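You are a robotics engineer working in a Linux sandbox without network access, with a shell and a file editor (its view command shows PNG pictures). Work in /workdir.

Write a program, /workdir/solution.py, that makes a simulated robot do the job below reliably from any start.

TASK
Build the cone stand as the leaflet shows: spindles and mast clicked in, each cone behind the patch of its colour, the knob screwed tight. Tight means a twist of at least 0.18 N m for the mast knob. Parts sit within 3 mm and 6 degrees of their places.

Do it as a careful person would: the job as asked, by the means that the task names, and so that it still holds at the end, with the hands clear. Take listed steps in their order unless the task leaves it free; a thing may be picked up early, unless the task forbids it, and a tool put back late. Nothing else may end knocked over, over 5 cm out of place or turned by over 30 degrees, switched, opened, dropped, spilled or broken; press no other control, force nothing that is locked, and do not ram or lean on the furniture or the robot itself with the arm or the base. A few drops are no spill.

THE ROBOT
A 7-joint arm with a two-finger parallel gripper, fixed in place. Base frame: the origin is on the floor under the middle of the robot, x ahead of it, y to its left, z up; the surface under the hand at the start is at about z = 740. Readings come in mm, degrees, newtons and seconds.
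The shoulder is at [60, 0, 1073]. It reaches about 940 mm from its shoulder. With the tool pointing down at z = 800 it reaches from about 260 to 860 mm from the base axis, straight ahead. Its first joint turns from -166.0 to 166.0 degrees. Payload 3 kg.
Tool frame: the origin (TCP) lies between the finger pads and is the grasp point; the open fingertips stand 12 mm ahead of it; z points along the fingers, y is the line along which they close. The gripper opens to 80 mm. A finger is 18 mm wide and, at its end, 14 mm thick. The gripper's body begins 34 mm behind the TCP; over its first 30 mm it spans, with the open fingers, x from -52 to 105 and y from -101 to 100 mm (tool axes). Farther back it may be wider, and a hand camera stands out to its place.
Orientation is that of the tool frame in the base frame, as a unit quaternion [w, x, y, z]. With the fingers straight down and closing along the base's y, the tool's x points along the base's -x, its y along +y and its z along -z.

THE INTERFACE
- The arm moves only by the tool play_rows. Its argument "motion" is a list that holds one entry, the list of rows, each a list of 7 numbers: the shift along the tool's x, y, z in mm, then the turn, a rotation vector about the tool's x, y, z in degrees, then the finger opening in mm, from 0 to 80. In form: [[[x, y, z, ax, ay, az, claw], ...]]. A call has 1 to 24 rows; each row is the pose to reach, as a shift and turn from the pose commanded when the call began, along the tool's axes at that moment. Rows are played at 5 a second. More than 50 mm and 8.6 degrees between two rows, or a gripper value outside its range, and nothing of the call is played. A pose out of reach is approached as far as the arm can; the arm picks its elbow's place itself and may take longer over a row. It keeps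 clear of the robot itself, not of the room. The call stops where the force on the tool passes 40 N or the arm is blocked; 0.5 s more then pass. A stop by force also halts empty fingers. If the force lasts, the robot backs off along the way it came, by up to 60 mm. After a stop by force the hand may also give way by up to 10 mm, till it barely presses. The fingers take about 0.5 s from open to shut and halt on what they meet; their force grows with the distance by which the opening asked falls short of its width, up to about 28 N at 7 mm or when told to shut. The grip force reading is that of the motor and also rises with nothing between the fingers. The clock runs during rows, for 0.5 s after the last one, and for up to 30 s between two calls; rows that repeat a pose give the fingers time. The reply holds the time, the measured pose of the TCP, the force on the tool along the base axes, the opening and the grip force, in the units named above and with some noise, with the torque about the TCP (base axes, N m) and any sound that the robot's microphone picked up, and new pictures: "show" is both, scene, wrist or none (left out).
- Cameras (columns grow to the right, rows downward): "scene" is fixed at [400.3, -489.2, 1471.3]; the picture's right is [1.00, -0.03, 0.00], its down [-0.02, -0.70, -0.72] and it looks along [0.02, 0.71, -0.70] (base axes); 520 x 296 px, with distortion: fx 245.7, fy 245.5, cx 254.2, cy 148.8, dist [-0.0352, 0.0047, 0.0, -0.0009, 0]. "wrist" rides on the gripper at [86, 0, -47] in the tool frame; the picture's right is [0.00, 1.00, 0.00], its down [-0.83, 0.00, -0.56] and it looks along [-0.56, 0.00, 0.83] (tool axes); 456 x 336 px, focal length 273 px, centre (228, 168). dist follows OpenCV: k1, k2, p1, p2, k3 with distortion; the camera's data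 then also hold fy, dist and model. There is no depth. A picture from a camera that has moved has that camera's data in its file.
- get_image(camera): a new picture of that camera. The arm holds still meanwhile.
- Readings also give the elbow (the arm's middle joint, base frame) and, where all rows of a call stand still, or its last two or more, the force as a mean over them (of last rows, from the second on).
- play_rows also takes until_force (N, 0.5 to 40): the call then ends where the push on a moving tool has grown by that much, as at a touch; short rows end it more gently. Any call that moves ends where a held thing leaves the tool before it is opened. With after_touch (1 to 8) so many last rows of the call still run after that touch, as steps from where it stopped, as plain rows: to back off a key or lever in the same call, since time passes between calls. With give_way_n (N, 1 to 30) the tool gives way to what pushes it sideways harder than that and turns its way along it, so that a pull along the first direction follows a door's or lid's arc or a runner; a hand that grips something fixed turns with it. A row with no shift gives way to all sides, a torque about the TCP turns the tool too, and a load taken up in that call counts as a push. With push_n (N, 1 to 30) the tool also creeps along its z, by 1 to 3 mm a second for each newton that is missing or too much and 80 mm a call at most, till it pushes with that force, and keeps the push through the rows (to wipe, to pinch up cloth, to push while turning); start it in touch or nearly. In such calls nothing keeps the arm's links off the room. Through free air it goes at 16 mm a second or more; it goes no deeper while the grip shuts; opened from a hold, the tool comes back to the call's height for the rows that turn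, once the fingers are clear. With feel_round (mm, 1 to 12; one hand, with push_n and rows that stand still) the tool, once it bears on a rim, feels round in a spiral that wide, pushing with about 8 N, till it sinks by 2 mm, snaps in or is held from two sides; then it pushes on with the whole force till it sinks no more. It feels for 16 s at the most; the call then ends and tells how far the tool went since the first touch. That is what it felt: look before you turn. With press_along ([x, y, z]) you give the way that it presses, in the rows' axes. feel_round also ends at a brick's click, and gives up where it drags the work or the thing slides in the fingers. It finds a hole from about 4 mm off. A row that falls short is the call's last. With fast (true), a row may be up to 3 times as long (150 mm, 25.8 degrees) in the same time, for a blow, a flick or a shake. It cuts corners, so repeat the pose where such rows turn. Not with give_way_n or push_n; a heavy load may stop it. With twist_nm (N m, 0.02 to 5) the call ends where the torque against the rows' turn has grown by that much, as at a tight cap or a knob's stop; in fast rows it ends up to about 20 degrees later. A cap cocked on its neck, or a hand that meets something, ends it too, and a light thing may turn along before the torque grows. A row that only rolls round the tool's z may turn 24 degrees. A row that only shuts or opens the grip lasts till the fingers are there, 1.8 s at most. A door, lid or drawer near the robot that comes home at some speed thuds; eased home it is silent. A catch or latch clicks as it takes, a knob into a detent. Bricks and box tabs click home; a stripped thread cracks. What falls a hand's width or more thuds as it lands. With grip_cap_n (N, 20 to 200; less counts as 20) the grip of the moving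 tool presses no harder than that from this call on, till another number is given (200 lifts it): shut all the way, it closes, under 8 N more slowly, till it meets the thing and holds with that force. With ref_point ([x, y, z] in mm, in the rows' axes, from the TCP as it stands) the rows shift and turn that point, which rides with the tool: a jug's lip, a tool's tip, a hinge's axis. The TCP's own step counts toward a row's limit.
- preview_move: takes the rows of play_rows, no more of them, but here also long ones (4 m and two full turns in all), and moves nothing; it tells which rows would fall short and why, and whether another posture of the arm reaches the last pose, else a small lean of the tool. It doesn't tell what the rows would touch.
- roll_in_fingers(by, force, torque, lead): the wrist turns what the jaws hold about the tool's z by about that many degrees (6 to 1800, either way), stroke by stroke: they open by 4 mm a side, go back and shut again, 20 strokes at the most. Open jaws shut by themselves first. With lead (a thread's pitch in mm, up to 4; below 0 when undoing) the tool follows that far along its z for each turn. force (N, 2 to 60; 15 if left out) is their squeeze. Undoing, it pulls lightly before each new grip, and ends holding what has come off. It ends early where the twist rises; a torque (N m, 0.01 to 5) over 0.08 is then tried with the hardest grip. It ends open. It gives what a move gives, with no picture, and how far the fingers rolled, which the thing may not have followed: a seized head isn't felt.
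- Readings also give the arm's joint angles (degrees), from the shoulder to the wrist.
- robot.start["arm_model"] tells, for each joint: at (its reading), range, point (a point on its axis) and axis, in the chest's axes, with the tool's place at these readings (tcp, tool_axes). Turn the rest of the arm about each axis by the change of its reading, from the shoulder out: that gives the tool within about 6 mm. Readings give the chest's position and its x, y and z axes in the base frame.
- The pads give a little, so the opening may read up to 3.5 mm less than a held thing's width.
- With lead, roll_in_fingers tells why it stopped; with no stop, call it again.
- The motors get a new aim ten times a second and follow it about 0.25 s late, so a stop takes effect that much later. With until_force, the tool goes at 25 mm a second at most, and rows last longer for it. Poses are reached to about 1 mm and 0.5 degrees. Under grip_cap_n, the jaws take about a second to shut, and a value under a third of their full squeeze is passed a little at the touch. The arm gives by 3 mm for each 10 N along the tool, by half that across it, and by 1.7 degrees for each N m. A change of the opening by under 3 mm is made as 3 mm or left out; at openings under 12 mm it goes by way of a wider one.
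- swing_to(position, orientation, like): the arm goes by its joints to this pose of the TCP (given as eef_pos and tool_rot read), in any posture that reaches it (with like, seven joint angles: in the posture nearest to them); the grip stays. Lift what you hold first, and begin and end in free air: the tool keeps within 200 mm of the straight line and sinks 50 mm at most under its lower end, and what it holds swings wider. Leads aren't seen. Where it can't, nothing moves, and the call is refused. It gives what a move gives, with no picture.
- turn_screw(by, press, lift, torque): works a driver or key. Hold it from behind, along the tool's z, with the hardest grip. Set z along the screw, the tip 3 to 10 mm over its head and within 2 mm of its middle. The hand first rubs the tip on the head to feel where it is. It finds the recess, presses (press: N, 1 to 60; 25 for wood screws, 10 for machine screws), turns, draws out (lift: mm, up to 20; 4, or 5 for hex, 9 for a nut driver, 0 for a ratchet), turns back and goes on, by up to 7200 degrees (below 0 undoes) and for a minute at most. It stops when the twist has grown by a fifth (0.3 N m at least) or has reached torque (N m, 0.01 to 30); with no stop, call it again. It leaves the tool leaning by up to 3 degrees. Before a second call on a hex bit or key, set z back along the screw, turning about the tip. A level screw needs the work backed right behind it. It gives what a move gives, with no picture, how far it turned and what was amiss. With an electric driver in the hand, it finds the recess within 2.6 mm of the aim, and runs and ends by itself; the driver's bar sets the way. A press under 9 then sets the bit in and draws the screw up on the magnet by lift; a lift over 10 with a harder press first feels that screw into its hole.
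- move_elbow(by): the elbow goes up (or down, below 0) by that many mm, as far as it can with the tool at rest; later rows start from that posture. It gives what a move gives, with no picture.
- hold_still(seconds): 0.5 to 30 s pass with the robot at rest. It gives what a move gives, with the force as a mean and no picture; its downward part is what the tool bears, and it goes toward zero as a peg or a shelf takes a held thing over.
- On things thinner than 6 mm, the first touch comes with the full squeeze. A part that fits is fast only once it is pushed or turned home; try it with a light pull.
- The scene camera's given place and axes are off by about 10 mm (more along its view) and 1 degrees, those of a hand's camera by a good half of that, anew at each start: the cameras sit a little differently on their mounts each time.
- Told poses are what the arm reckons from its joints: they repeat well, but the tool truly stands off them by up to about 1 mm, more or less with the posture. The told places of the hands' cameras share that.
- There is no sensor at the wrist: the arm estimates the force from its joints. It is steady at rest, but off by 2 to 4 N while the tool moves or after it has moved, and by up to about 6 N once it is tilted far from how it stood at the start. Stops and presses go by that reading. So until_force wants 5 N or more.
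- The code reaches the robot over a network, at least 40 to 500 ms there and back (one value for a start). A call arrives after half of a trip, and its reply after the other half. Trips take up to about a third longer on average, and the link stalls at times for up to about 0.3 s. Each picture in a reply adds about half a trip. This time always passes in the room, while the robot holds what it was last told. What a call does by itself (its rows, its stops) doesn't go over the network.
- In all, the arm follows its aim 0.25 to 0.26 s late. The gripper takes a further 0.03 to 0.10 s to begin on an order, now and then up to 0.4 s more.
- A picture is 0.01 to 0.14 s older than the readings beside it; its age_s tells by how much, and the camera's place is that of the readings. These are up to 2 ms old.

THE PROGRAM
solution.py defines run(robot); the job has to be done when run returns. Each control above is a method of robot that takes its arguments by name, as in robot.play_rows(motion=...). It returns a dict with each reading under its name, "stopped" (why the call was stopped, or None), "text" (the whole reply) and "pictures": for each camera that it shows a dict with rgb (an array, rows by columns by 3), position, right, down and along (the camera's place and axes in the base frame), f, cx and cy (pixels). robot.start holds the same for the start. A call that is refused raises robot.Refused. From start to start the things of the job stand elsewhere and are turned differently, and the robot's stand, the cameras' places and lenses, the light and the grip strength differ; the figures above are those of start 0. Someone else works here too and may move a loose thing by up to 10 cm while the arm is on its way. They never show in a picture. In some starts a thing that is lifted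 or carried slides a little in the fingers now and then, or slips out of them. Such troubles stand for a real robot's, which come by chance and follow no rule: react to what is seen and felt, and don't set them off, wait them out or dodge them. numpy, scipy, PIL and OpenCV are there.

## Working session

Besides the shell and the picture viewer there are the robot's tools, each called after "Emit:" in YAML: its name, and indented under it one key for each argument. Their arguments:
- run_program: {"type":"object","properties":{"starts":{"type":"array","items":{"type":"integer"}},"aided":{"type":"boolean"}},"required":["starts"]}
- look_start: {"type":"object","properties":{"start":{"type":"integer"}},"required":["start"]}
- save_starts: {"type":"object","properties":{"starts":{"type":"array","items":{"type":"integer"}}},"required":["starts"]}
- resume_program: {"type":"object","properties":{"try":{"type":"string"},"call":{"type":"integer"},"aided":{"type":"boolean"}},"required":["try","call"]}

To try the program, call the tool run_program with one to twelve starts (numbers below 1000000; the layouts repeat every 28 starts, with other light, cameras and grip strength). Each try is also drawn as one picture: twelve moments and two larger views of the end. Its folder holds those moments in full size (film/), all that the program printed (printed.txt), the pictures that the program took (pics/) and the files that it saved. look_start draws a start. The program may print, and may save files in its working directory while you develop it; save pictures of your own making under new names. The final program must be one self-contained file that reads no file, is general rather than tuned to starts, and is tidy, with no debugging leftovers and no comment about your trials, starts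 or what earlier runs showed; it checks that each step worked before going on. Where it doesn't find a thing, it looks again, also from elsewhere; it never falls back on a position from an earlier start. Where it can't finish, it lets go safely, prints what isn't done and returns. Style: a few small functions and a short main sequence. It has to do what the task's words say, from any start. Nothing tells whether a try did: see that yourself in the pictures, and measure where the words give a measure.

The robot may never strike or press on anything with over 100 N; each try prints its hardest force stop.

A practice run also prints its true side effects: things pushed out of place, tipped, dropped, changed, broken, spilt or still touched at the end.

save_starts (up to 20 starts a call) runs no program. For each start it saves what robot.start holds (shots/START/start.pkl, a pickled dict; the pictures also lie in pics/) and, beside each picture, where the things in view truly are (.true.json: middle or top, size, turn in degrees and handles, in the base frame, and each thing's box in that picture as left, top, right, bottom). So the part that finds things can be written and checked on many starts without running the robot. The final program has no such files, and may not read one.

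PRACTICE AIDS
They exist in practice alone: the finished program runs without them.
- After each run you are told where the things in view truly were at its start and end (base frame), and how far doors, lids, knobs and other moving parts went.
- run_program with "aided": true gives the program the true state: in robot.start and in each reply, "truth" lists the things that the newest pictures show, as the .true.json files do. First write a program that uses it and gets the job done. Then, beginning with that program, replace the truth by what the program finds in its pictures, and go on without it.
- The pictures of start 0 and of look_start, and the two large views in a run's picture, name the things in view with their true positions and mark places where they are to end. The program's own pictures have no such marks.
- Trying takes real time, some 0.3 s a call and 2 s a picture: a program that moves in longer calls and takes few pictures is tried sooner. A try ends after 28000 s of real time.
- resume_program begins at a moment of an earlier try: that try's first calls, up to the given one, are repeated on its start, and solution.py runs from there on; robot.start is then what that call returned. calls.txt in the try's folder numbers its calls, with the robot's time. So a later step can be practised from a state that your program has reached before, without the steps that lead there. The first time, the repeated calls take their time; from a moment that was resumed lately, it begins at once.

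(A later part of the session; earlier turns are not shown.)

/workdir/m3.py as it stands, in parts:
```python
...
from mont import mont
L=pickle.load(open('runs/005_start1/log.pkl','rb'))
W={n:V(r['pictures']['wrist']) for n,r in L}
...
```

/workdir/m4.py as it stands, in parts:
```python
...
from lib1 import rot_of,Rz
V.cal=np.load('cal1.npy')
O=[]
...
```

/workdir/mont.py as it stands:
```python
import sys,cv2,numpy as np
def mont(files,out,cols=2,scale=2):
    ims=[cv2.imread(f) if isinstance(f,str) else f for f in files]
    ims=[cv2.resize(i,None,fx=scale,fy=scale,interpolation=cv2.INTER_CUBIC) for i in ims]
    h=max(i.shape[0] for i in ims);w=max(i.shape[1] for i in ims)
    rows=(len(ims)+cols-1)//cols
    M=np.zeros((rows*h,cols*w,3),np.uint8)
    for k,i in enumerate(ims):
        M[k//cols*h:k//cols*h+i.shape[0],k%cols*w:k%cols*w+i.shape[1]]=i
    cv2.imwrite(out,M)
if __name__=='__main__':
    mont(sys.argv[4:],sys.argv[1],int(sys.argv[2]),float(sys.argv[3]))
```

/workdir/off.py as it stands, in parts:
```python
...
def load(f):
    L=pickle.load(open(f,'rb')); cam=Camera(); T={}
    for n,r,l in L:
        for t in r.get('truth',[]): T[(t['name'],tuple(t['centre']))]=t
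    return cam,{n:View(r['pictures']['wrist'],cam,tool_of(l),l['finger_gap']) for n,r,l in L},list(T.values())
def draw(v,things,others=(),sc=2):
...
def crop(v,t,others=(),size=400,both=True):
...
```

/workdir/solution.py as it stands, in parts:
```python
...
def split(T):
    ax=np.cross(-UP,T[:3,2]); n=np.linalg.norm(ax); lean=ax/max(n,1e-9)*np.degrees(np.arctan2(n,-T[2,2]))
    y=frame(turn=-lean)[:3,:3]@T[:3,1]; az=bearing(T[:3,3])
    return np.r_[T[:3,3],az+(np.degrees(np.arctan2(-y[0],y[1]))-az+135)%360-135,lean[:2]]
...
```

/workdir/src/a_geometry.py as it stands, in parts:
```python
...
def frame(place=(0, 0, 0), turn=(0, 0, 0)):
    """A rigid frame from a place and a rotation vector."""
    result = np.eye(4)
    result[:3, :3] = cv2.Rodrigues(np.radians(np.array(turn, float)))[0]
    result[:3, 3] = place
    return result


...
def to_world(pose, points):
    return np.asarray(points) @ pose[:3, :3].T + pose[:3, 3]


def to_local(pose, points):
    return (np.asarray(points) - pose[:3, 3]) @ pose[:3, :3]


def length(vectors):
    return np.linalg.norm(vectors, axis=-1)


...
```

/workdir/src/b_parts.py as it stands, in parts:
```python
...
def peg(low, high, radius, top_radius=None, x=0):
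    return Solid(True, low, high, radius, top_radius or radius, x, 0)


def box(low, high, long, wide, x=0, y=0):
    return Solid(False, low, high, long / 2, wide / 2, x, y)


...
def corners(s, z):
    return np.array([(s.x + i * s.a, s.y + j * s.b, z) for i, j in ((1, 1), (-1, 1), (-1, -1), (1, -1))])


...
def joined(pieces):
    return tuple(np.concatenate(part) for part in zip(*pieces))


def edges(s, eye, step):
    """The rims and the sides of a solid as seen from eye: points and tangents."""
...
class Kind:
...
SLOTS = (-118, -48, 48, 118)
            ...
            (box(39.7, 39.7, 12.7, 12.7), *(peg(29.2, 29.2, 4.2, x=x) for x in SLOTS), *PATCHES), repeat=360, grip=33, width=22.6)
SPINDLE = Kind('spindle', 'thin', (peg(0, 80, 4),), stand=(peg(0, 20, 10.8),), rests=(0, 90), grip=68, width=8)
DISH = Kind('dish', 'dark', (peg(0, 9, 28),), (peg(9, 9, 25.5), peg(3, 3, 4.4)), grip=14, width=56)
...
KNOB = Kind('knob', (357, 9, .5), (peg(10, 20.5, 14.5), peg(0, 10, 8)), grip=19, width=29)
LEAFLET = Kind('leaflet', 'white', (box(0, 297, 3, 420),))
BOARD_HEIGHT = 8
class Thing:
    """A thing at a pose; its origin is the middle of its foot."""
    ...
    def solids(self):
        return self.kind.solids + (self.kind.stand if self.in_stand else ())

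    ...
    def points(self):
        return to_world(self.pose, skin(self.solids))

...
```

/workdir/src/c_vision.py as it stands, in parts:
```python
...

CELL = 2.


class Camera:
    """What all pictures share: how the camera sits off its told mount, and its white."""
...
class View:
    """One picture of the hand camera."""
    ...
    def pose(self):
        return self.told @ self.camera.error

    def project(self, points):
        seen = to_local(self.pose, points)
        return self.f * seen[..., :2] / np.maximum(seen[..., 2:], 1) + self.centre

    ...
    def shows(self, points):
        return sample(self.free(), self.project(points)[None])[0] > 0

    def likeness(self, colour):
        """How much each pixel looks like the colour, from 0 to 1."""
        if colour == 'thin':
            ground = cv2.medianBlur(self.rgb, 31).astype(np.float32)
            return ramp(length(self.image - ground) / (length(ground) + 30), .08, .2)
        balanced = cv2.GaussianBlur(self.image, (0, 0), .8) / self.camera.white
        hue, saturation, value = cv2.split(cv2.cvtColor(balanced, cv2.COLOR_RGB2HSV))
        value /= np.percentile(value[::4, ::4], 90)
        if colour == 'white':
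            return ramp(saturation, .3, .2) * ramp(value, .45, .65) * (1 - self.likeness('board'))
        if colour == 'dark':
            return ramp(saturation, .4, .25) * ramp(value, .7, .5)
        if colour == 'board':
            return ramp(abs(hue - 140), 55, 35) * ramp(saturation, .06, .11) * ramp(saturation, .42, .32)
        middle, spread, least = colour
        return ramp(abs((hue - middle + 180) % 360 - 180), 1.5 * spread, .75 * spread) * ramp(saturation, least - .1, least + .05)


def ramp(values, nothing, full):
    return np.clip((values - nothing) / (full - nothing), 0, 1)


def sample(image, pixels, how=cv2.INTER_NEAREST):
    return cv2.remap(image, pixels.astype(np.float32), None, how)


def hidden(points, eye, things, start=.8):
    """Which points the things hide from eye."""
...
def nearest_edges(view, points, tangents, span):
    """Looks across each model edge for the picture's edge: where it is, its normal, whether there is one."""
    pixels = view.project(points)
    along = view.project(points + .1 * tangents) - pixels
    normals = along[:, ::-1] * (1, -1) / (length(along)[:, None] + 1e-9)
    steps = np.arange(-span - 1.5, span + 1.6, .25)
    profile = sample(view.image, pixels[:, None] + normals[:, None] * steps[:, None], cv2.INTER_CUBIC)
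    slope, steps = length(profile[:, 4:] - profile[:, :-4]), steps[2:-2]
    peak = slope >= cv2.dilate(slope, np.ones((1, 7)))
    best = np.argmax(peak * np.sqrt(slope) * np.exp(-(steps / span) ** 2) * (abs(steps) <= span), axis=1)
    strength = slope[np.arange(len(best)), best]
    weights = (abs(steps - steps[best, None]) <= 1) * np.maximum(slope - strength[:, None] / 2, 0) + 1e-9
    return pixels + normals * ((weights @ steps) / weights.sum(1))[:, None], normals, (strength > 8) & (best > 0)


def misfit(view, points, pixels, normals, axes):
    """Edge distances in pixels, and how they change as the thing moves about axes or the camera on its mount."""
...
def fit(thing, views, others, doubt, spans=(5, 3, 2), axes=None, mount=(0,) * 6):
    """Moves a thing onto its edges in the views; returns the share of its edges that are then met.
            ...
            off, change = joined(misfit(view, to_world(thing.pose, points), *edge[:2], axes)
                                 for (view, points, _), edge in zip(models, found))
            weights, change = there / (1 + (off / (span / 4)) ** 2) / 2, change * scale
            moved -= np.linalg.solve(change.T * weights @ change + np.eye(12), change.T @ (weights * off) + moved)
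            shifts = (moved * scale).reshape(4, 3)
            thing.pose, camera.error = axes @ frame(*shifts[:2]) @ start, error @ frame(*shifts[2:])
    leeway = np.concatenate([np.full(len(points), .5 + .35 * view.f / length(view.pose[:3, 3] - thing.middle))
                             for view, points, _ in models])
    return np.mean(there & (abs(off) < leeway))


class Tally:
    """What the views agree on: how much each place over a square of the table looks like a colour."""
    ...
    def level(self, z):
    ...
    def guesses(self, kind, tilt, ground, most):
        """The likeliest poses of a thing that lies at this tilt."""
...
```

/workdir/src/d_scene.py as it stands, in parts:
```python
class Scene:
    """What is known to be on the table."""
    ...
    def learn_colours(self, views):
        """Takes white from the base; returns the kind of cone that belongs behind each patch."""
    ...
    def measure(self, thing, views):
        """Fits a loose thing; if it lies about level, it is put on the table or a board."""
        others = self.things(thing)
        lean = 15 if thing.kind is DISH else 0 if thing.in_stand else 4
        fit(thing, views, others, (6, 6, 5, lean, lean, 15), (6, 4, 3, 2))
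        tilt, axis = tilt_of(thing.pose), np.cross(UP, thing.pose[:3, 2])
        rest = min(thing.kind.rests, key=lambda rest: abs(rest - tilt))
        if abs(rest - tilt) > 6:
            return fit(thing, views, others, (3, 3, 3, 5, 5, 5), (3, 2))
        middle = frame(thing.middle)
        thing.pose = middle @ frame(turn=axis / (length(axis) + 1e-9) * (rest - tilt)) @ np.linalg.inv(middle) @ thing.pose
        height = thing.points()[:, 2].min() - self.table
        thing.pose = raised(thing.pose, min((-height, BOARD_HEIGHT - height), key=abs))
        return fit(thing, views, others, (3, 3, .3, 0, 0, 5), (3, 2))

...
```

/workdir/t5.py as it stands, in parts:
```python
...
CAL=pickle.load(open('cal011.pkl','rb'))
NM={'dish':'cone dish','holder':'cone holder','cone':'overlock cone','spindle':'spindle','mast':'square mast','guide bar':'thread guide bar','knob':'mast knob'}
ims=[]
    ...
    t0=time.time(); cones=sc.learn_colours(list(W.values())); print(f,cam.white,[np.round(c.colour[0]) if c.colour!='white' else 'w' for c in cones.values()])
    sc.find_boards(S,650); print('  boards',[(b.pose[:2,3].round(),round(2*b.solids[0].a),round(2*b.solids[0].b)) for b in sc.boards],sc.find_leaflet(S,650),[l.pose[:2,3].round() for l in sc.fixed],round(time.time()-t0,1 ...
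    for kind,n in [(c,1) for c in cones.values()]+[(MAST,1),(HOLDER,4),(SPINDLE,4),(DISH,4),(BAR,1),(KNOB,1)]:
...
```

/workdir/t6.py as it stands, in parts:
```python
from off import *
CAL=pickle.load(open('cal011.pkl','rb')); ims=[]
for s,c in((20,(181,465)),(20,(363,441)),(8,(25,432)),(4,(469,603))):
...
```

View /workdir/v/a.png

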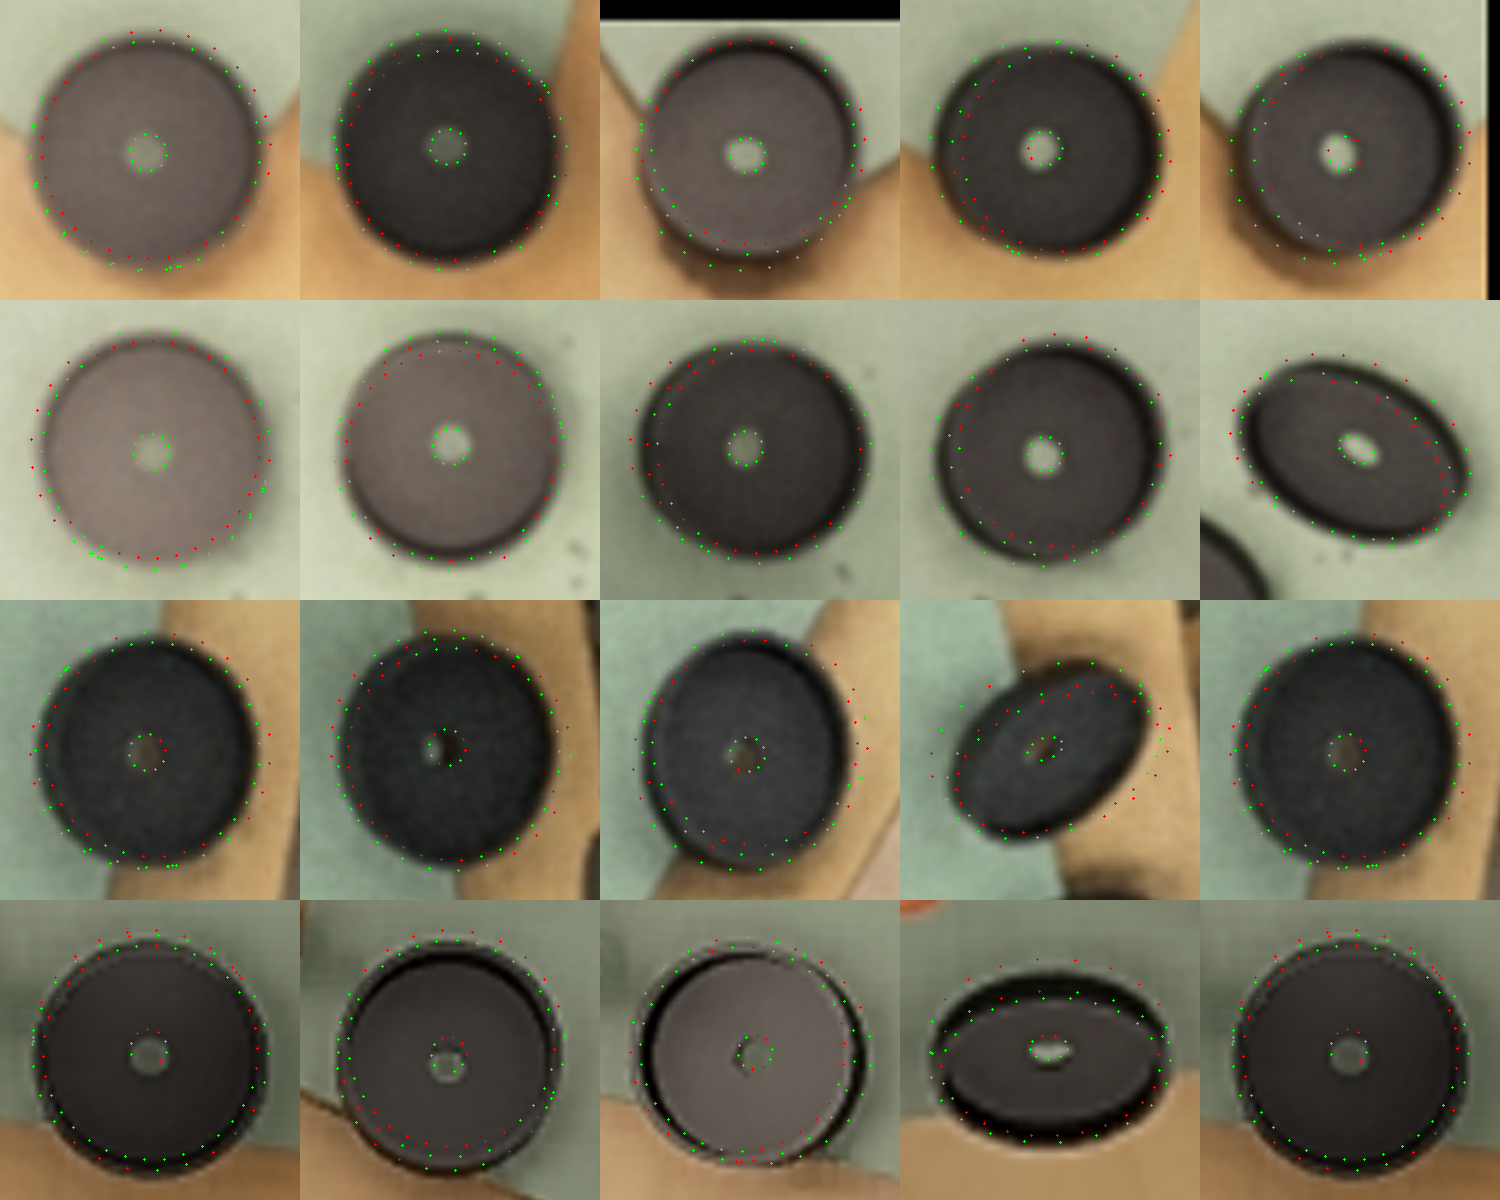

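```bash
cd /workdir && python - <<'EOF'
s=open('src/c_vision.py').read()
s=s.replace("""    slope, steps = length(profile[:, 4:] - profile[:, :-4]), steps[2:-2]
""","""    light = profile.clip(0) ** GAMMA
    slope, steps = length(light[:, 4:] - light[:, :-4]), steps[2:-2]
    slope /= GAMMA * (profile.mean((1, 2))[:, None] + 10) ** (GAMMA - 1)
""").replace("CELL = 2.\n","CELL = 2.\nGAMMA = 2.2\n")
open('src/c_vision.py','w').write(s)
EOF
cat > t7.py <<'EOF'
import off
from off import *
CAL=pickle.load(open('cal011.pkl','rb'))
def dims(mk,x,items,names):
    x=np.array(x,float)
    def pts(kind,v,pose):
        local=to_local(pose,v.pose[:3,3])
        return joined([edges(s,local,3.01) for s in kind.solids+kind.stand]+[rim(s,s.high,2.47) for s in kind.marks])
    for it in range(4):
        A=np.eye(len(x));B=np.zeros(len(x));Q=[]
        for t,V,oth in items:
            t.kind=mk(*x); Q.append(fit(t,V,oth,(3,3,.3,0,0,5),(3,2))); R=[]
            for v in V:
                P,Tn=pts(t.kind,v,t.pose); Pw=to_world(t.pose,P)
                e=v.pose[:3,3]-Pw; nm=sum(len(rim(s,s.high,2.47)[0]) for s in t.kind.marks); Ps=Pw.copy()
                if nm: Ps[-nm:]+=(10*e/length(e)[:,None])[-nm:]
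                ok=v.shows(Pw)&~hidden(Ps,v.pose[:3,3],[t]+oth)
                pix,nor,there=nearest_edges(v,Pw,Tn@t.pose[:3,:3].T,2.5)
                o,J=misfit(v,Pw,pix,nor,frame(t.middle)); K=[]
                for k in range(len(x)):
                    y=x.copy();y[k]+=1e-4;Z=pts(mk(*y),v,t.pose)[0]
                    K.append((misfit(v,to_world(t.pose,Z),pix,nor,frame(t.middle))[0]-o)/1e-4 if len(Z)==len(P) else o*0)
                R.append((o,J[:,:2],np.array(K).T,ok*there/(1+(o/.7)**2)))
            o,J,K,w=joined(R)
            K=K-J@np.linalg.solve(J.T*w@J+np.eye(2)*.01,J.T*w@K); A+=K.T*w@K;B+=K.T@(w*o)
        x=x-np.linalg.solve(A,B)*1.3
    print(dict(zip(names.split(),x.round(2).tolist())),'q',np.round(np.percentile(Q,[0,50]),2))
def items(name,kind,fs,stand=False,maxd=450):
    out=[]
    for cam,W,T in fs:
        cones=[Thing(CONE,frame(np.array(x['centre'])-[0,0,50])) for x in T if 'overl' in x['name']]
        for x in T:
            if x['name']==name and x['tilt']==0 and x['foot_top_z'][0]==748:
                t=Thing(kind,frame((*x['centre'][:2],cam.z+8),(0,0,x['yaw'])),stand)
                V=[v for v in W.values() if v.shows(t.points()).mean()>.7 and length(v.pose[:3,3]-t.middle)<maxd]
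                oth=[c for c in cones if length(c.middle-t.middle)>10]
                if V: fit(t,V,oth,(3,3,.3,0,0,5)); out.append((t,V,oth))
    return out
far=[]
for f in list(CAL)[:4]:
    cam,W,T=load(f); cam.error=CAL[f][1]; cam.z=CAL[f][0][2,3]; far.append((cam,W,T))
L=pickle.load(open('runs/005_start1/log.pkl','rb')); cam=Camera(); W={};T={}
for n,r in L:
    v=View(r['pictures']['wrist'],cam,np.eye(4),80); v.tool=v.told@np.linalg.inv(far[0][1]['s5'].told)@far[0][1]['s5'].tool; W[n]=v
    for t in r.get('truth',[]): T[(t['name'],tuple(t['centre']))]=t
c=np.load('cal1.npy'); cam.error=frame(c[:3],c[3:6]); b=Thing(BASE,frame((607.5,258.3,740),(0,0,-117.4)))
print(fit(b,[v for n,v in W.items() if n[:4]=='base'],[],(5,5,5,0,0,3),mount=(6,6,6,1,1,1)),b.pose[:3,3]); cam.z=b.pose[2,3]
near=[(cam,W,list(T.values()))]
for g in (1,2.2):
  off.GAMMA=g
  for fs in (far,near):
    print('gamma',g,'far' if fs is far else 'near')
    dims(lambda r,r1,h,rh,zh:replace(DISH,solids=(peg(0,h,r,r1),),marks=(peg(zh,zh,rh),)),(28,28,9,4.4,2),items('cone dish',DISH,fs),'r r1 h rh zh')
    dims(lambda r,r1,h,rh:replace(HOLDER,solids=(peg(0,h,r,r1),),marks=(peg(h,h,rh),)),(14.3,10.8,35,4.35),items('cone holder',HOLDER,fs),'r r1 h rh')
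    dims(lambda r,r1,z0,z1,rs,rt,h,rh:replace(CONE,solids=(peg(z0,z1,r,r1),peg(0,z0,rs),peg(z1,h,rt)),marks=(peg(h,h,rh),)),(25.4,18.3,14,91,21.5,9.4,100,6.7),items('overlock cone',CONE,fs)[:8],'r r1 z0 z1 rs rt h rh')
    dims(lambda r,h,rb,hb:replace(SPINDLE,solids=(peg(0,h,r),),stand=(peg(0,hb,rb),)),(4,80,10.8,20),items('spindle',SPINDLE,fs,True)[:8],'r h rb hb')
EOF
time python t7.py
```

```text
0.8731397459165154 [607.45 258.42 740.93]
gamma 1 far
{'r': 27.65, 'r1': 28.17, 'h': 7.65, 'rh': 4.32, 'zh': 1.58} q [0.78 0.91]
{'r': 14.12, 'r1': 10.85, 'h': 34.95, 'rh': 4.09} q [0.87 0.95]
{'r': 25.58, 'r1': 18.12, 'z0': 13.88, 'z1': 89.81, 'rs': 20.44, 'rt': 9.2, 'h': 100.0, 'rh': 6.69} q [0.78 0.88]
{'r': 3.71, 'h': 79.41, 'rb': 10.84, 'hb': 20.74} q [0.83 0.88]
gamma 1 near
{'r': 27.6, 'r1': 28.03, 'h': 8.75, 'rh': 4.25, 'zh': 1.87} q [0.97 0.97]
{'r': 14.45, 'r1': 10.65, 'h': 34.94, 'rh': 4.3} q [0.85 0.88]
{'r': 25.58, 'r1': 18.21, 'z0': 13.55, 'z1': 90.18, 'rs': 20.98, 'rt': 9.2, 'h': 100.1, 'rh': 6.64} q [0.73 0.8 ]
{'r': 3.84, 'h': 79.71, 'rb': 10.88, 'hb': 20.78} q [0.86 0.88]
gamma 2.2 far
{'r': 27.93, 'r1': 28.4, 'h': 7.7, 'rh': 4.15, 'zh': 1.49} q [0.83 0.9 ]
{'r': 14.51, 'r1': 10.68, 'h': 34.98, 'rh': 4.4} q [0.91 0.95]
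{'r': 25.7, 'r1': 18.09, 'z0': 13.95, 'z1': 89.84, 'rs': 20.7, 'rt': 9.03, 'h': 99.98, 'rh': 6.93} q [0.79 0.87]
{'r': 3.78, 'h': 79.5, 'rb': 10.86, 'hb': 21.09} q [0.79 0.82]
gamma 2.2 near
{'r': 27.82, 'r1': 28.05, 'h': 8.79, 'rh': 4.13, 'zh': 1.64} q [0.96 0.96]
{'r': 14.59, 'r1': 10.46, 'h': 35.04, 'rh': 4.5} q [0.84 0.87]
{'r': 25.76, 'r1': 18.19, 'z0': 13.57, 'z1': 90.13, 'rs': 21.21, 'rt': 9.04, 'h': 100.03, 'rh': 6.93} q [0.72 0.8 ]
{'r': 3.93, 'h': 79.92, 'rb': 10.9, 'hb': 21.07} q [0.84 0.86]
real	0m16.150s
user	0m15.991s
sys	0m0.320s
```

```bash
cd /workdir && python t3.py | tail -1 && python - <<'EOF'
s=open('t7.py').read()
s=s[:s.index('for g in (1,2.2)')]+'''
for fs in (far,near):
    dims(lambda w,z1,w2,z2,r,h,wb,hb:replace(MAST,solids=(box(0,z1,w,w),box(z1,z2,w2,w2),peg(z2,h,r)),stand=(box(0,hb,wb,wb),)),(12,165,8,176.6,2.8,185,29.4,27.5),items('square mast',MAST,fs,True),'w z1 w2 z2 r h wb hb')
    dims(lambda L,W,h,s,r:replace(BAR,solids=(box(0,h,L,W),),marks=(box(h,h,s,s),*(peg(h,h,r,x=x) for x in SLOTS))),(260,18,12,8.6,5.2),items('thread guide bar',BAR,fs),'L W h s r')
    dims(lambda z0,h,r,r1,rn:replace(KNOB,solids=(peg(z0,h,r,r1),peg(0,z0,rn))),(10,20.5,14.5,14.5,8),items('mast knob',KNOB,fs),'z0 h r r1 rn')
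cam,W,T=near[0]; ims=[]
for nm,k,st in(('mast knob',KNOB,False),('square mast',MAST,True)):
    t,V,o=items(nm,k,near,st)[0]; V.sort(key=lambda v:length(v.pose[:3,3]-t.middle)); ims+=[crop(v,t,o,size=400) for v in (V*4)[:4]]
mont(ims,'v/a.png',4,1)
'''
open('t8.py','w').write(s)
EOF
python t8.py
cat > t9.py <<'EOF'
from off import *
CAL=pickle.load(open('cal011.pkl','rb'))
for f in sorted(CAL):
    cam,W,T=load(f); sc=Scene(); sc.camera=cam; cam.error=CAL[f][1]; sc.base=Thing(BASE,CAL[f][0]); sc.learn_colours(list(W.values()))
    D=np.array([x['centre'] for x in T if 'holder' in x['name'] and x['centre'][2]==765]); P=np.array([[*(d[:2]+[30*np.cos(a),30*np.sin(a)]),748] for d in D for a in range(6)])
    B=to_world(sc.base.pose,[(x,y,14) for x in range(-130,131,20) for y in(-22,25,38)])
    o=f[9:-8]
    for Q in(P,B):
        C=np.concatenate([sample(cv2.GaussianBlur(v.image,(0,0),.8),v.project(Q)[None])[0][v.shows(Q)] for v in W.values()])/cam.white
        o+=f" g-r {np.percentile(1-C[:,0]/C[:,1],[20,35,50,90])} g-b {np.percentile(1-C[:,2]/C[:,1],[10,50,80])} |"
    print(o)
EOF
python t9.py
```

```text
{'L': nan, 'W': nan, 'zp': nan, 'sb': nan, 'sh': nan, 'zs': nan, 'rb': nan, 'rh': nan, 'zb': nan, 'x1': nan, 'x2': nan, 'pl': nan, 'pw': nan, 'py': nan, 'zh': nan, 'zsh': nan, 'z0': nan}
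0.8731397459165154 [607.45 258.42 740.93]
{'w': 12.09, 'z1': 164.76, 'w2': 7.48, 'z2': 176.98, 'r': 2.58, 'h': 184.25, 'wb': 29.67, 'hb': 27.51} q [0.9 0.9]
{'L': 259.51, 'W': 17.84, 'h': 12.09, 's': 9.14, 'r': 5.09} q [0.96 0.99]
{'z0': 9.93, 'h': 19.0, 'r': 14.77, 'r1': 14.46, 'rn': 8.0} q [0.94 0.96]
{'w': 12.19, 'z1': 164.78, 'w2': 7.68, 'z2': 176.39, 'r': 2.5, 'h': 184.38, 'wb': 29.48, 'hb': 27.98} q [0.89 0.89]
{'L': 260.17, 'W': 17.86, 'h': 11.96, 's': 9.29, 'r': 4.93} q [0.99 0.99]
{'z0': 9.13, 'h': 19.82, 'r': 14.17, 'r1': 14.49, 'rn': 9.03} q [0.9 0.9]
start14 g-r [-0.13 -0.02  0.05  0.07] g-b [0.07 0.11 0.23] | g-r [-0.01 -0.    0.    0.02] g-b [-0.04 -0.01  0.03] |
start16 g-r [0.07 0.07 0.08 0.09] g-b [0.03 0.05 0.07] | g-r [-0.01  0.    0.    0.01] g-b [-0.04 -0.01  0.02] |
start17 g-r [0.09 0.1  0.1  0.12] g-b [0.04 0.06 0.08] | g-r [-0.01 -0.    0.    0.01] g-b [-0.05 -0.    0.01] |
start20 g-r [-0.14  0.    0.06  0.07] g-b [0.06 0.09 0.24] | g-r [-0.01 -0.    0.    0.01] g-b [-0.03 -0.    0.03] |
start22 g-r [0.07 0.08 0.09 0.1 ] g-b [0.04 0.06 0.08] | g-r [-0.01 -0.    0.    0.01] g-b [-0.03 -0.    0.02] |
start4 g-r [-0.22  0.05  0.1   0.11] g-b [0.03 0.04 0.21] | g-r [-0.02 -0.01 -0.    0.01] g-b [-0.03  0.    0.03] |
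start8 g-r [0.1  0.11 0.11 0.13] g-b [0.05 0.07 0.09] | g-r [-0.01 -0.    0.    0.01] g-b [-0.02  0.    0.03] |<string>:314: RuntimeWarning: invalid value encountered in power
Traceback (most recent call last):
  File "/workdir/t3.py", line 19, in <module>
    t=Thing(mk(x),p); fit(t,[v],[],(5,5,5,2,2,2))
                      ~~~^^^^^^^^^^^^^^^^^^^^^^^^
  File "<string>", line 341, in fit
  File "<string>", line 191, in points
  File "<string>", line 136, in skin
ValueError: cannot convert float NaN to integer
```

View /workdir/v/a.png

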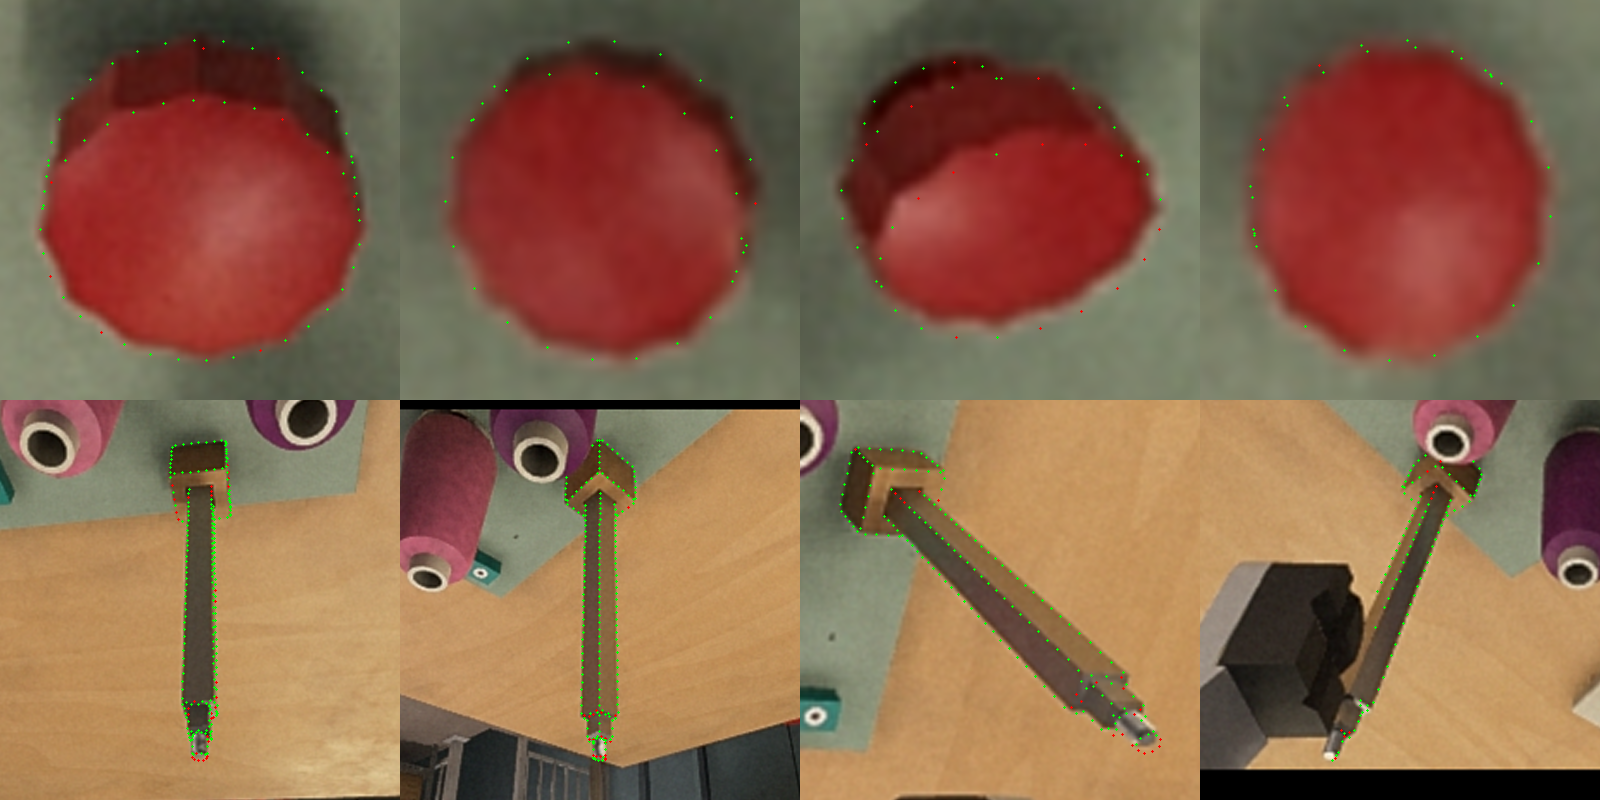

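```bash
cd /workdir && python - <<'EOF'
s=open('src/c_vision.py').read()
s=s.replace("steps[:, None], cv2.INTER_CUBIC)\n    light = profile.clip(0) ** GAMMA","steps[:, None], cv2.INTER_CUBIC).clip(0)\n    light = profile ** GAMMA")
s=s.replace("""        if colour == 'white':
            return ramp(saturation, .3, .2) * ramp(value, .45, .65) * (1 - self.likeness('board'))
""","""        green = (balanced[..., 1] - balanced[..., 0]) / (balanced[..., 1] + 1)
        if colour == 'white':
            return ramp(saturation, .3, .2) * ramp(value, .45, .65) * ramp(green, .05, .02)
""")
s=s.replace("return ramp(abs(hue - 140), 55, 35) * ramp(saturation, .06, .11) * ramp(saturation, .42, .32)","return ramp(green, .015, .04) * ramp(saturation, .35, .28) * ramp(value, .25, .4)")
s=s.replace("return np.mean(there & (abs(off) < leeway))","return np.sum(there & (abs(off) < leeway)) / (len(off) + 8)")
open('src/c_vision.py','w').write(s)
s=open('src/b_parts.py').read()
a=s.index("SPINDLE = Kind");b=s.index("LEAFLET = Kind")
s=s[:a]+'''SPINDLE = Kind('spindle', 'thin', (peg(0, 80, 4),), stand=(peg(0, 21, 10.9),), rests=(0, 90), grip=68, width=8)
DISH = Kind('dish', 'dark', (peg(0, 8.7, 28),), (peg(1.7, 1.7, 4.2),), grip=14, width=56)
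HOLDER = Kind('holder', (16, 8, .5), (peg(0, 35, 14.5, 10.6),), (peg(35, 35, 4.4),), rests=(0, 96), grip=30, width=24)
CONE = Kind('cone', None, (peg(13.7, 90, 25.7, 18.2), peg(0, 13.7, 21), peg(90, 100, 9.1)), (peg(100, 100, 6.9),),
            rests=(0, 95), grip=80, width=40)
MAST = Kind('mast', 'thin', (box(0, 165, 12.1, 12.1), box(165, 176.5, 7.8, 7.8), peg(176.5, 184.5, 2.5)),
            stand=(box(0, 28, 29.5, 29.5),), repeat=90, rests=(0, 90), grip=155, width=12)
BAR = Kind('guide bar', (178, 16, .35), (box(0, 12, 260, 18),),
           (box(12, 12, 9.1, 9.1), *(peg(12, 12, 5, x=x) for x in SLOTS)), repeat=180, grip=14, width=18)
KNOB = Kind('knob', (357, 9, .5), (peg(9.5, 19.7, 14.4), peg(0, 9.5, 9)), grip=19, width=29)
'''+s[b:]
open('src/b_parts.py','w').write(s)
s=open('src/d_scene.py').read()
s=s.replace("""        fit(thing, views, others, (6, 6, 5, lean, lean, 15), (6, 4, 3, 2))
""","""        fit(thing, views, others, (8, 8, 3, 0, 0, 15), (10, 7, 5))
        fit(thing, views, others, (4, 4, 4, lean, lean, 10), (4, 3, 2))
""")
open('src/d_scene.py','w').write(s)
EOF
python t3.py | tail -1; sed -i 's/sc.find_leaflet(S,650)/np.array(sc.find_leaflet(S,650))/' t5.py; python t1.py >/dev/null; python t5.py 0 4 > o1.txt & python t5.py 4 7 > o2.txt; wait; cat o1.txt o2.txt | grep -v "cone 1/1  q0.[78]\|holder 4/4\|bar 1/1\|knob 1/1"
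```

```text
{'L': 300.2, 'W': 97.92, 'zp': 14.0, 'sb': 22.42, 'sh': 13.03, 'zs': 39.67, 'rb': 10.69, 'rh': 4.44, 'zb': 29.0, 'x1': 48.01, 'x2': 118.0, 'pl': 32.26, 'pw': 14.19, 'py': -38.86, 'zh': 29.22, 'zsh': 39.77, 'z0': 1.68}
runs/011_start14/log.pkl [1.   0.98 0.88] [np.float32(319.0), 'w', np.float32(333.0), np.float32(229.0)]
  boards [(array([456., 454.]), 305, 226), (array([876.,  33.]), 307, 238)] [0.28 0.14 0.22 0.12 0.27 0.2  0.16 0.09 0.24 0.27] [array([517., 675.])] 3.2
  mast 1/1  q0.87 v0.40 [1 0 1] T0/0; rej [(0.41, 0.34)] 1.9
  spindle 4/4  q0.81 v0.57 [0 0 1] T0/0; q0.80 v0.53 [ 1 -1  1] T0/0; q0.76 v0.54 [0 1 1] T0/0; q0.73 v0.58 [0 0 1] T0/0; rej [(0.4, 0.4)] 1.0
  dish 4/4  q0.91 v0.91 [1 0 1] T0/0; q0.87 v0.88 [1 0 1] T0/0; q0.88 v0.82 [0 0 1] T0/0; q0.89 v0.74 [1 0 1] T0/0; rej [(0.36, 0.37)] 1.0
runs/011_start16/log.pkl [1.   0.99 0.94] [np.float32(311.0), 'w', np.float32(327.0), np.float32(227.0)]
  boards [(array([312., 455.]), 305, 226), (array([734.,  34.]), 307, 238)] [0.05 0.61 0.14 0.13 0.38 0.1  0.   0.   0.21 0.17] [array([ 992., -237.])] 3.1
  mast 1/1  q0.50 v0.43 [-4 -9  1] T0/0; rej [(0.41, 0.32)] 5.0
  spindle 4/4  q0.85 v0.64 [-1  0  1] T0/0; q0.82 v0.62 [0 0 1] T0/0; q0.82 v0.55 [0 0 1] T0/0; q0.82 v0.52 [-1  0  1] T0/0; rej [(0.43, 0.45)] 1.4
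  dish 4/4  q0.92 v0.95 [0 0 1] T0/0; q0.91 v0.93 [-1  0  1] T0/0; q0.89 v0.91 [-1  0  1] T0/0; q0.79 v0.90 [-1  0  1] T0/2; rej [(0.29, 0.32)] 1.0
runs/011_start17/log.pkl [1.   0.96 0.82] [np.float32(306.0), 'w', np.float32(332.0), np.float32(229.0)]
  boards [(array([448., 461.]), 308, 228), (array([866.,  39.]), 308, 239)] [0.35 0.22 0.18 0.2  0.15 0.18 0.17 0.21 0.2  0.17] [array([547., 634.])] 3.1
  mast 1/1  q0.84 v0.44 ?[944 142 840] T0; rej [(0.67, 0.42)] 2.1
  spindle 4/4  q0.83 v0.42 ?[593 496 788] T0; q0.76 v0.42 [-1  0  0] T0/0; q0.68 v0.49 ?[551 533 788] T0; q0.67 v0.44 [0 1 0] T0/0; rej [(0.46, 0.39)] 2.4
  dish 4/4  q0.88 v0.80 [0 0 1] T0/0; q0.84 v0.79 [0 0 1] T0/0; q0.88 v0.69 [-1  0  1] T0/0; q0.87 v0.69 [0 0 1] T0/0; rej [(0.21, 0.31)] 1.1
runs/011_start20/log.pkl [1.   0.96 0.87] [np.float32(315.0), 'w', np.float32(331.0), np.float32(228.0)]
  boards [(array([348., 490.]), 305, 226), (array([747.,  65.]), 306, 237)] [0.44 0.18 0.24 0.1  0.22 0.08 0.09 0.22 0.11 0.24] [array([535., 699.])] 2.6
  mast 1/1  q0.82 v0.35 ?[806 180 840] T0; rej [(0.33, 0.26)] 1.7
  spindle 4/4  q0.78 v0.57 [1 0 0] T0/0; q0.76 v0.60 ?[494 517 788] T0; q0.78 v0.53 ?[455 556 788] T0; q0.72 v0.54 [0 0 0] T0/0; rej [(0.34, 0.42)] 0.9
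  dish 4/4  q0.88 v0.92 [0 1 0] T0/0; q0.88 v0.91 [0 0 0] T0/0; q0.86 v0.90 [0 0 0] T0/0; q0.69 v0.83 [ 1  0 -3] T7/17; rej [(0.2, 0.28)] 0.9
runs/011_start22/log.pkl [1.   0.98 0.92] [np.float32(311.0), 'w', np.float32(330.0), np.float32(227.0)]
  boards [(array([445., 543.]), 307, 227), (array([864., 112.]), 308, 239)] [0.44 0.17 0.16 0.16 0.12 0.19 0.19 0.14 0.47 0.2 ] [array([959., 743.])] 3.2
  mast 1/1  q0.89 v0.42 ?[939 217 840] T0; rej [(0.46, 0.47)] 2.0
  spindle 4/4  q0.76 v0.61 [-1  0  0] T0/0; q0.75 v0.61 ?[593 558 788] T0; q0.73 v0.58 ?[556 600 788] T0; q0.72 v0.53 [-1  0  0] T0/0; rej [(0.56, 0.42)] 1.0
  dish 4/4  q0.89 v0.88 [0 0 0] T0/0; q0.87 v0.90 [0 0 0] T0/0; q0.86 v0.89 [0 0 0] T0/0; q0.86 v0.84 [-1  0  0] T0/0; rej [(0.3, 0.35)] 1.2
runs/011_start4/log.pkl [1.   0.93 0.82] [np.float32(310.0), 'w', np.float32(333.0), np.float32(229.0)]
  boards [(array([489., 490.]), 305, 228), (array([869.,  90.]), 308, 238)] [0.61 0.22 0.13 0.24 0.   0.   0.11 0.18 0.24 0.  ] [array([683., 690.])] 3.1
  mast 1/1  q0.86 v0.42 [-1  3  1] T0/0; rej [(0.72, 0.43)] 2.0
  spindle 4/4  q0.77 v0.63 [-1  2  1] T0/0; q0.78 v0.55 [-1  1  1] T0/0; q0.74 v0.63 [-1  1  1] T0/0; q0.71 v0.65 [-1  1  1] T0/0; rej [(0.43, 0.45)] 1.2
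  dish 4/4  q0.83 v0.91 [-1  1  1] T0/0; q0.84 v0.83 [-2  1  1] T0/0; q0.77 v0.85 [-1  1  1] T0/0; q0.74 v0.88 [-2  0  1] T0/0; rej [(0.19, 0.32)] 1.1
runs/011_start8/log.pkl [1.   1.   0.92] [np.float32(311.0), 'w', np.float32(334.0), np.float32(227.0)]
  boards [(array([594., 595.]), 238, 308), (array([ -6., 592.]), 307, 228)] [0.3  0.19 0.21 0.16 0.14 0.14 0.2  0.23 0.19 0.16] [array([-72., 815.])] 2.9
  mast 1/1  q0.86 v0.34 [0 0 1] T0/0; rej [(0.4, 0.24)] 2.5
  spindle 4/4  q0.78 v0.56 [-1  0  0] T0/0; q0.75 v0.46 [-1  0  0] T0/0; q0.73 v0.49 [-1  0  0] T0/0; q0.73 v0.48 ?[ 21 714 788] T0; rej [(0.38, 0.4)] 1.1
  dish 4/4  q0.89 v0.87 [ 0 -1  1] T0/0; q0.83 v0.94 [-1 -1  1] T0/0; q0.79 v0.84 [0 0 1] T0/2; q0.60 v0.82 [0 0 1] T0/16; rej [(0.2, 0.4)] 0.9
```

```bash
cd /workdir && cat > t10.py <<'EOF'
from off import *
CAL=pickle.load(open('cal011.pkl','rb')); ims=[];im2=[]
for f in sorted(CAL):
    cam,W,T=load(f); sc=Scene(); sc.camera=cam; cam.error=CAL[f][1]; sc.base=Thing(BASE,CAL[f][0]); sc.learn_colours(list(W.values()))
    S=[v for n,v in W.items() if n[0] in 'sc']
    t=Tally(S,'white',sc.base.middle,650); im=cv2.cvtColor((t.level(742)*255).astype(np.uint8),cv2.COLOR_GRAY2BGR)
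    foot = replace(LEAFLET, solids=(box(0, 4, 60, 420),))
    for k,(v,p) in enumerate(t.guesses(foot,0,740,5)):
        c=((to_world(p,corners(foot.solids[0],0))[:,:2]-t.corner)/CELL).astype(np.int32); cv2.polylines(im,[c],True,(0,0,255)); cv2.putText(im,f'{k}:{v:.2f}',tuple(map(int,c[0])),0,.6,(0,255,0),2)
    ims.append(im)
    if '16' in f:
        t=Tally(S,'thin',(801,144),100); im2=[cv2.resize(cv2.cvtColor((t.level(z)*255).astype(np.uint8),cv2.COLOR_GRAY2BGR),(325,325)) for z in(790,820,850,900)]
        ims.append(np.vstack([np.hstack(im2[:2]),np.hstack(im2[2:])])); print([(round(v,2),p[:2,3]) for v,p in t.guesses(MAST,0,747,3)][::3])
mont(ims,'v/a.png',4,.7)
EOF
python t10.py
```

```text
[(np.float32(0.43), array([795., 136.])), (np.float32(0.27), array([873., 118.])), (np.float32(0.25), array([779.,  66.]))]
```

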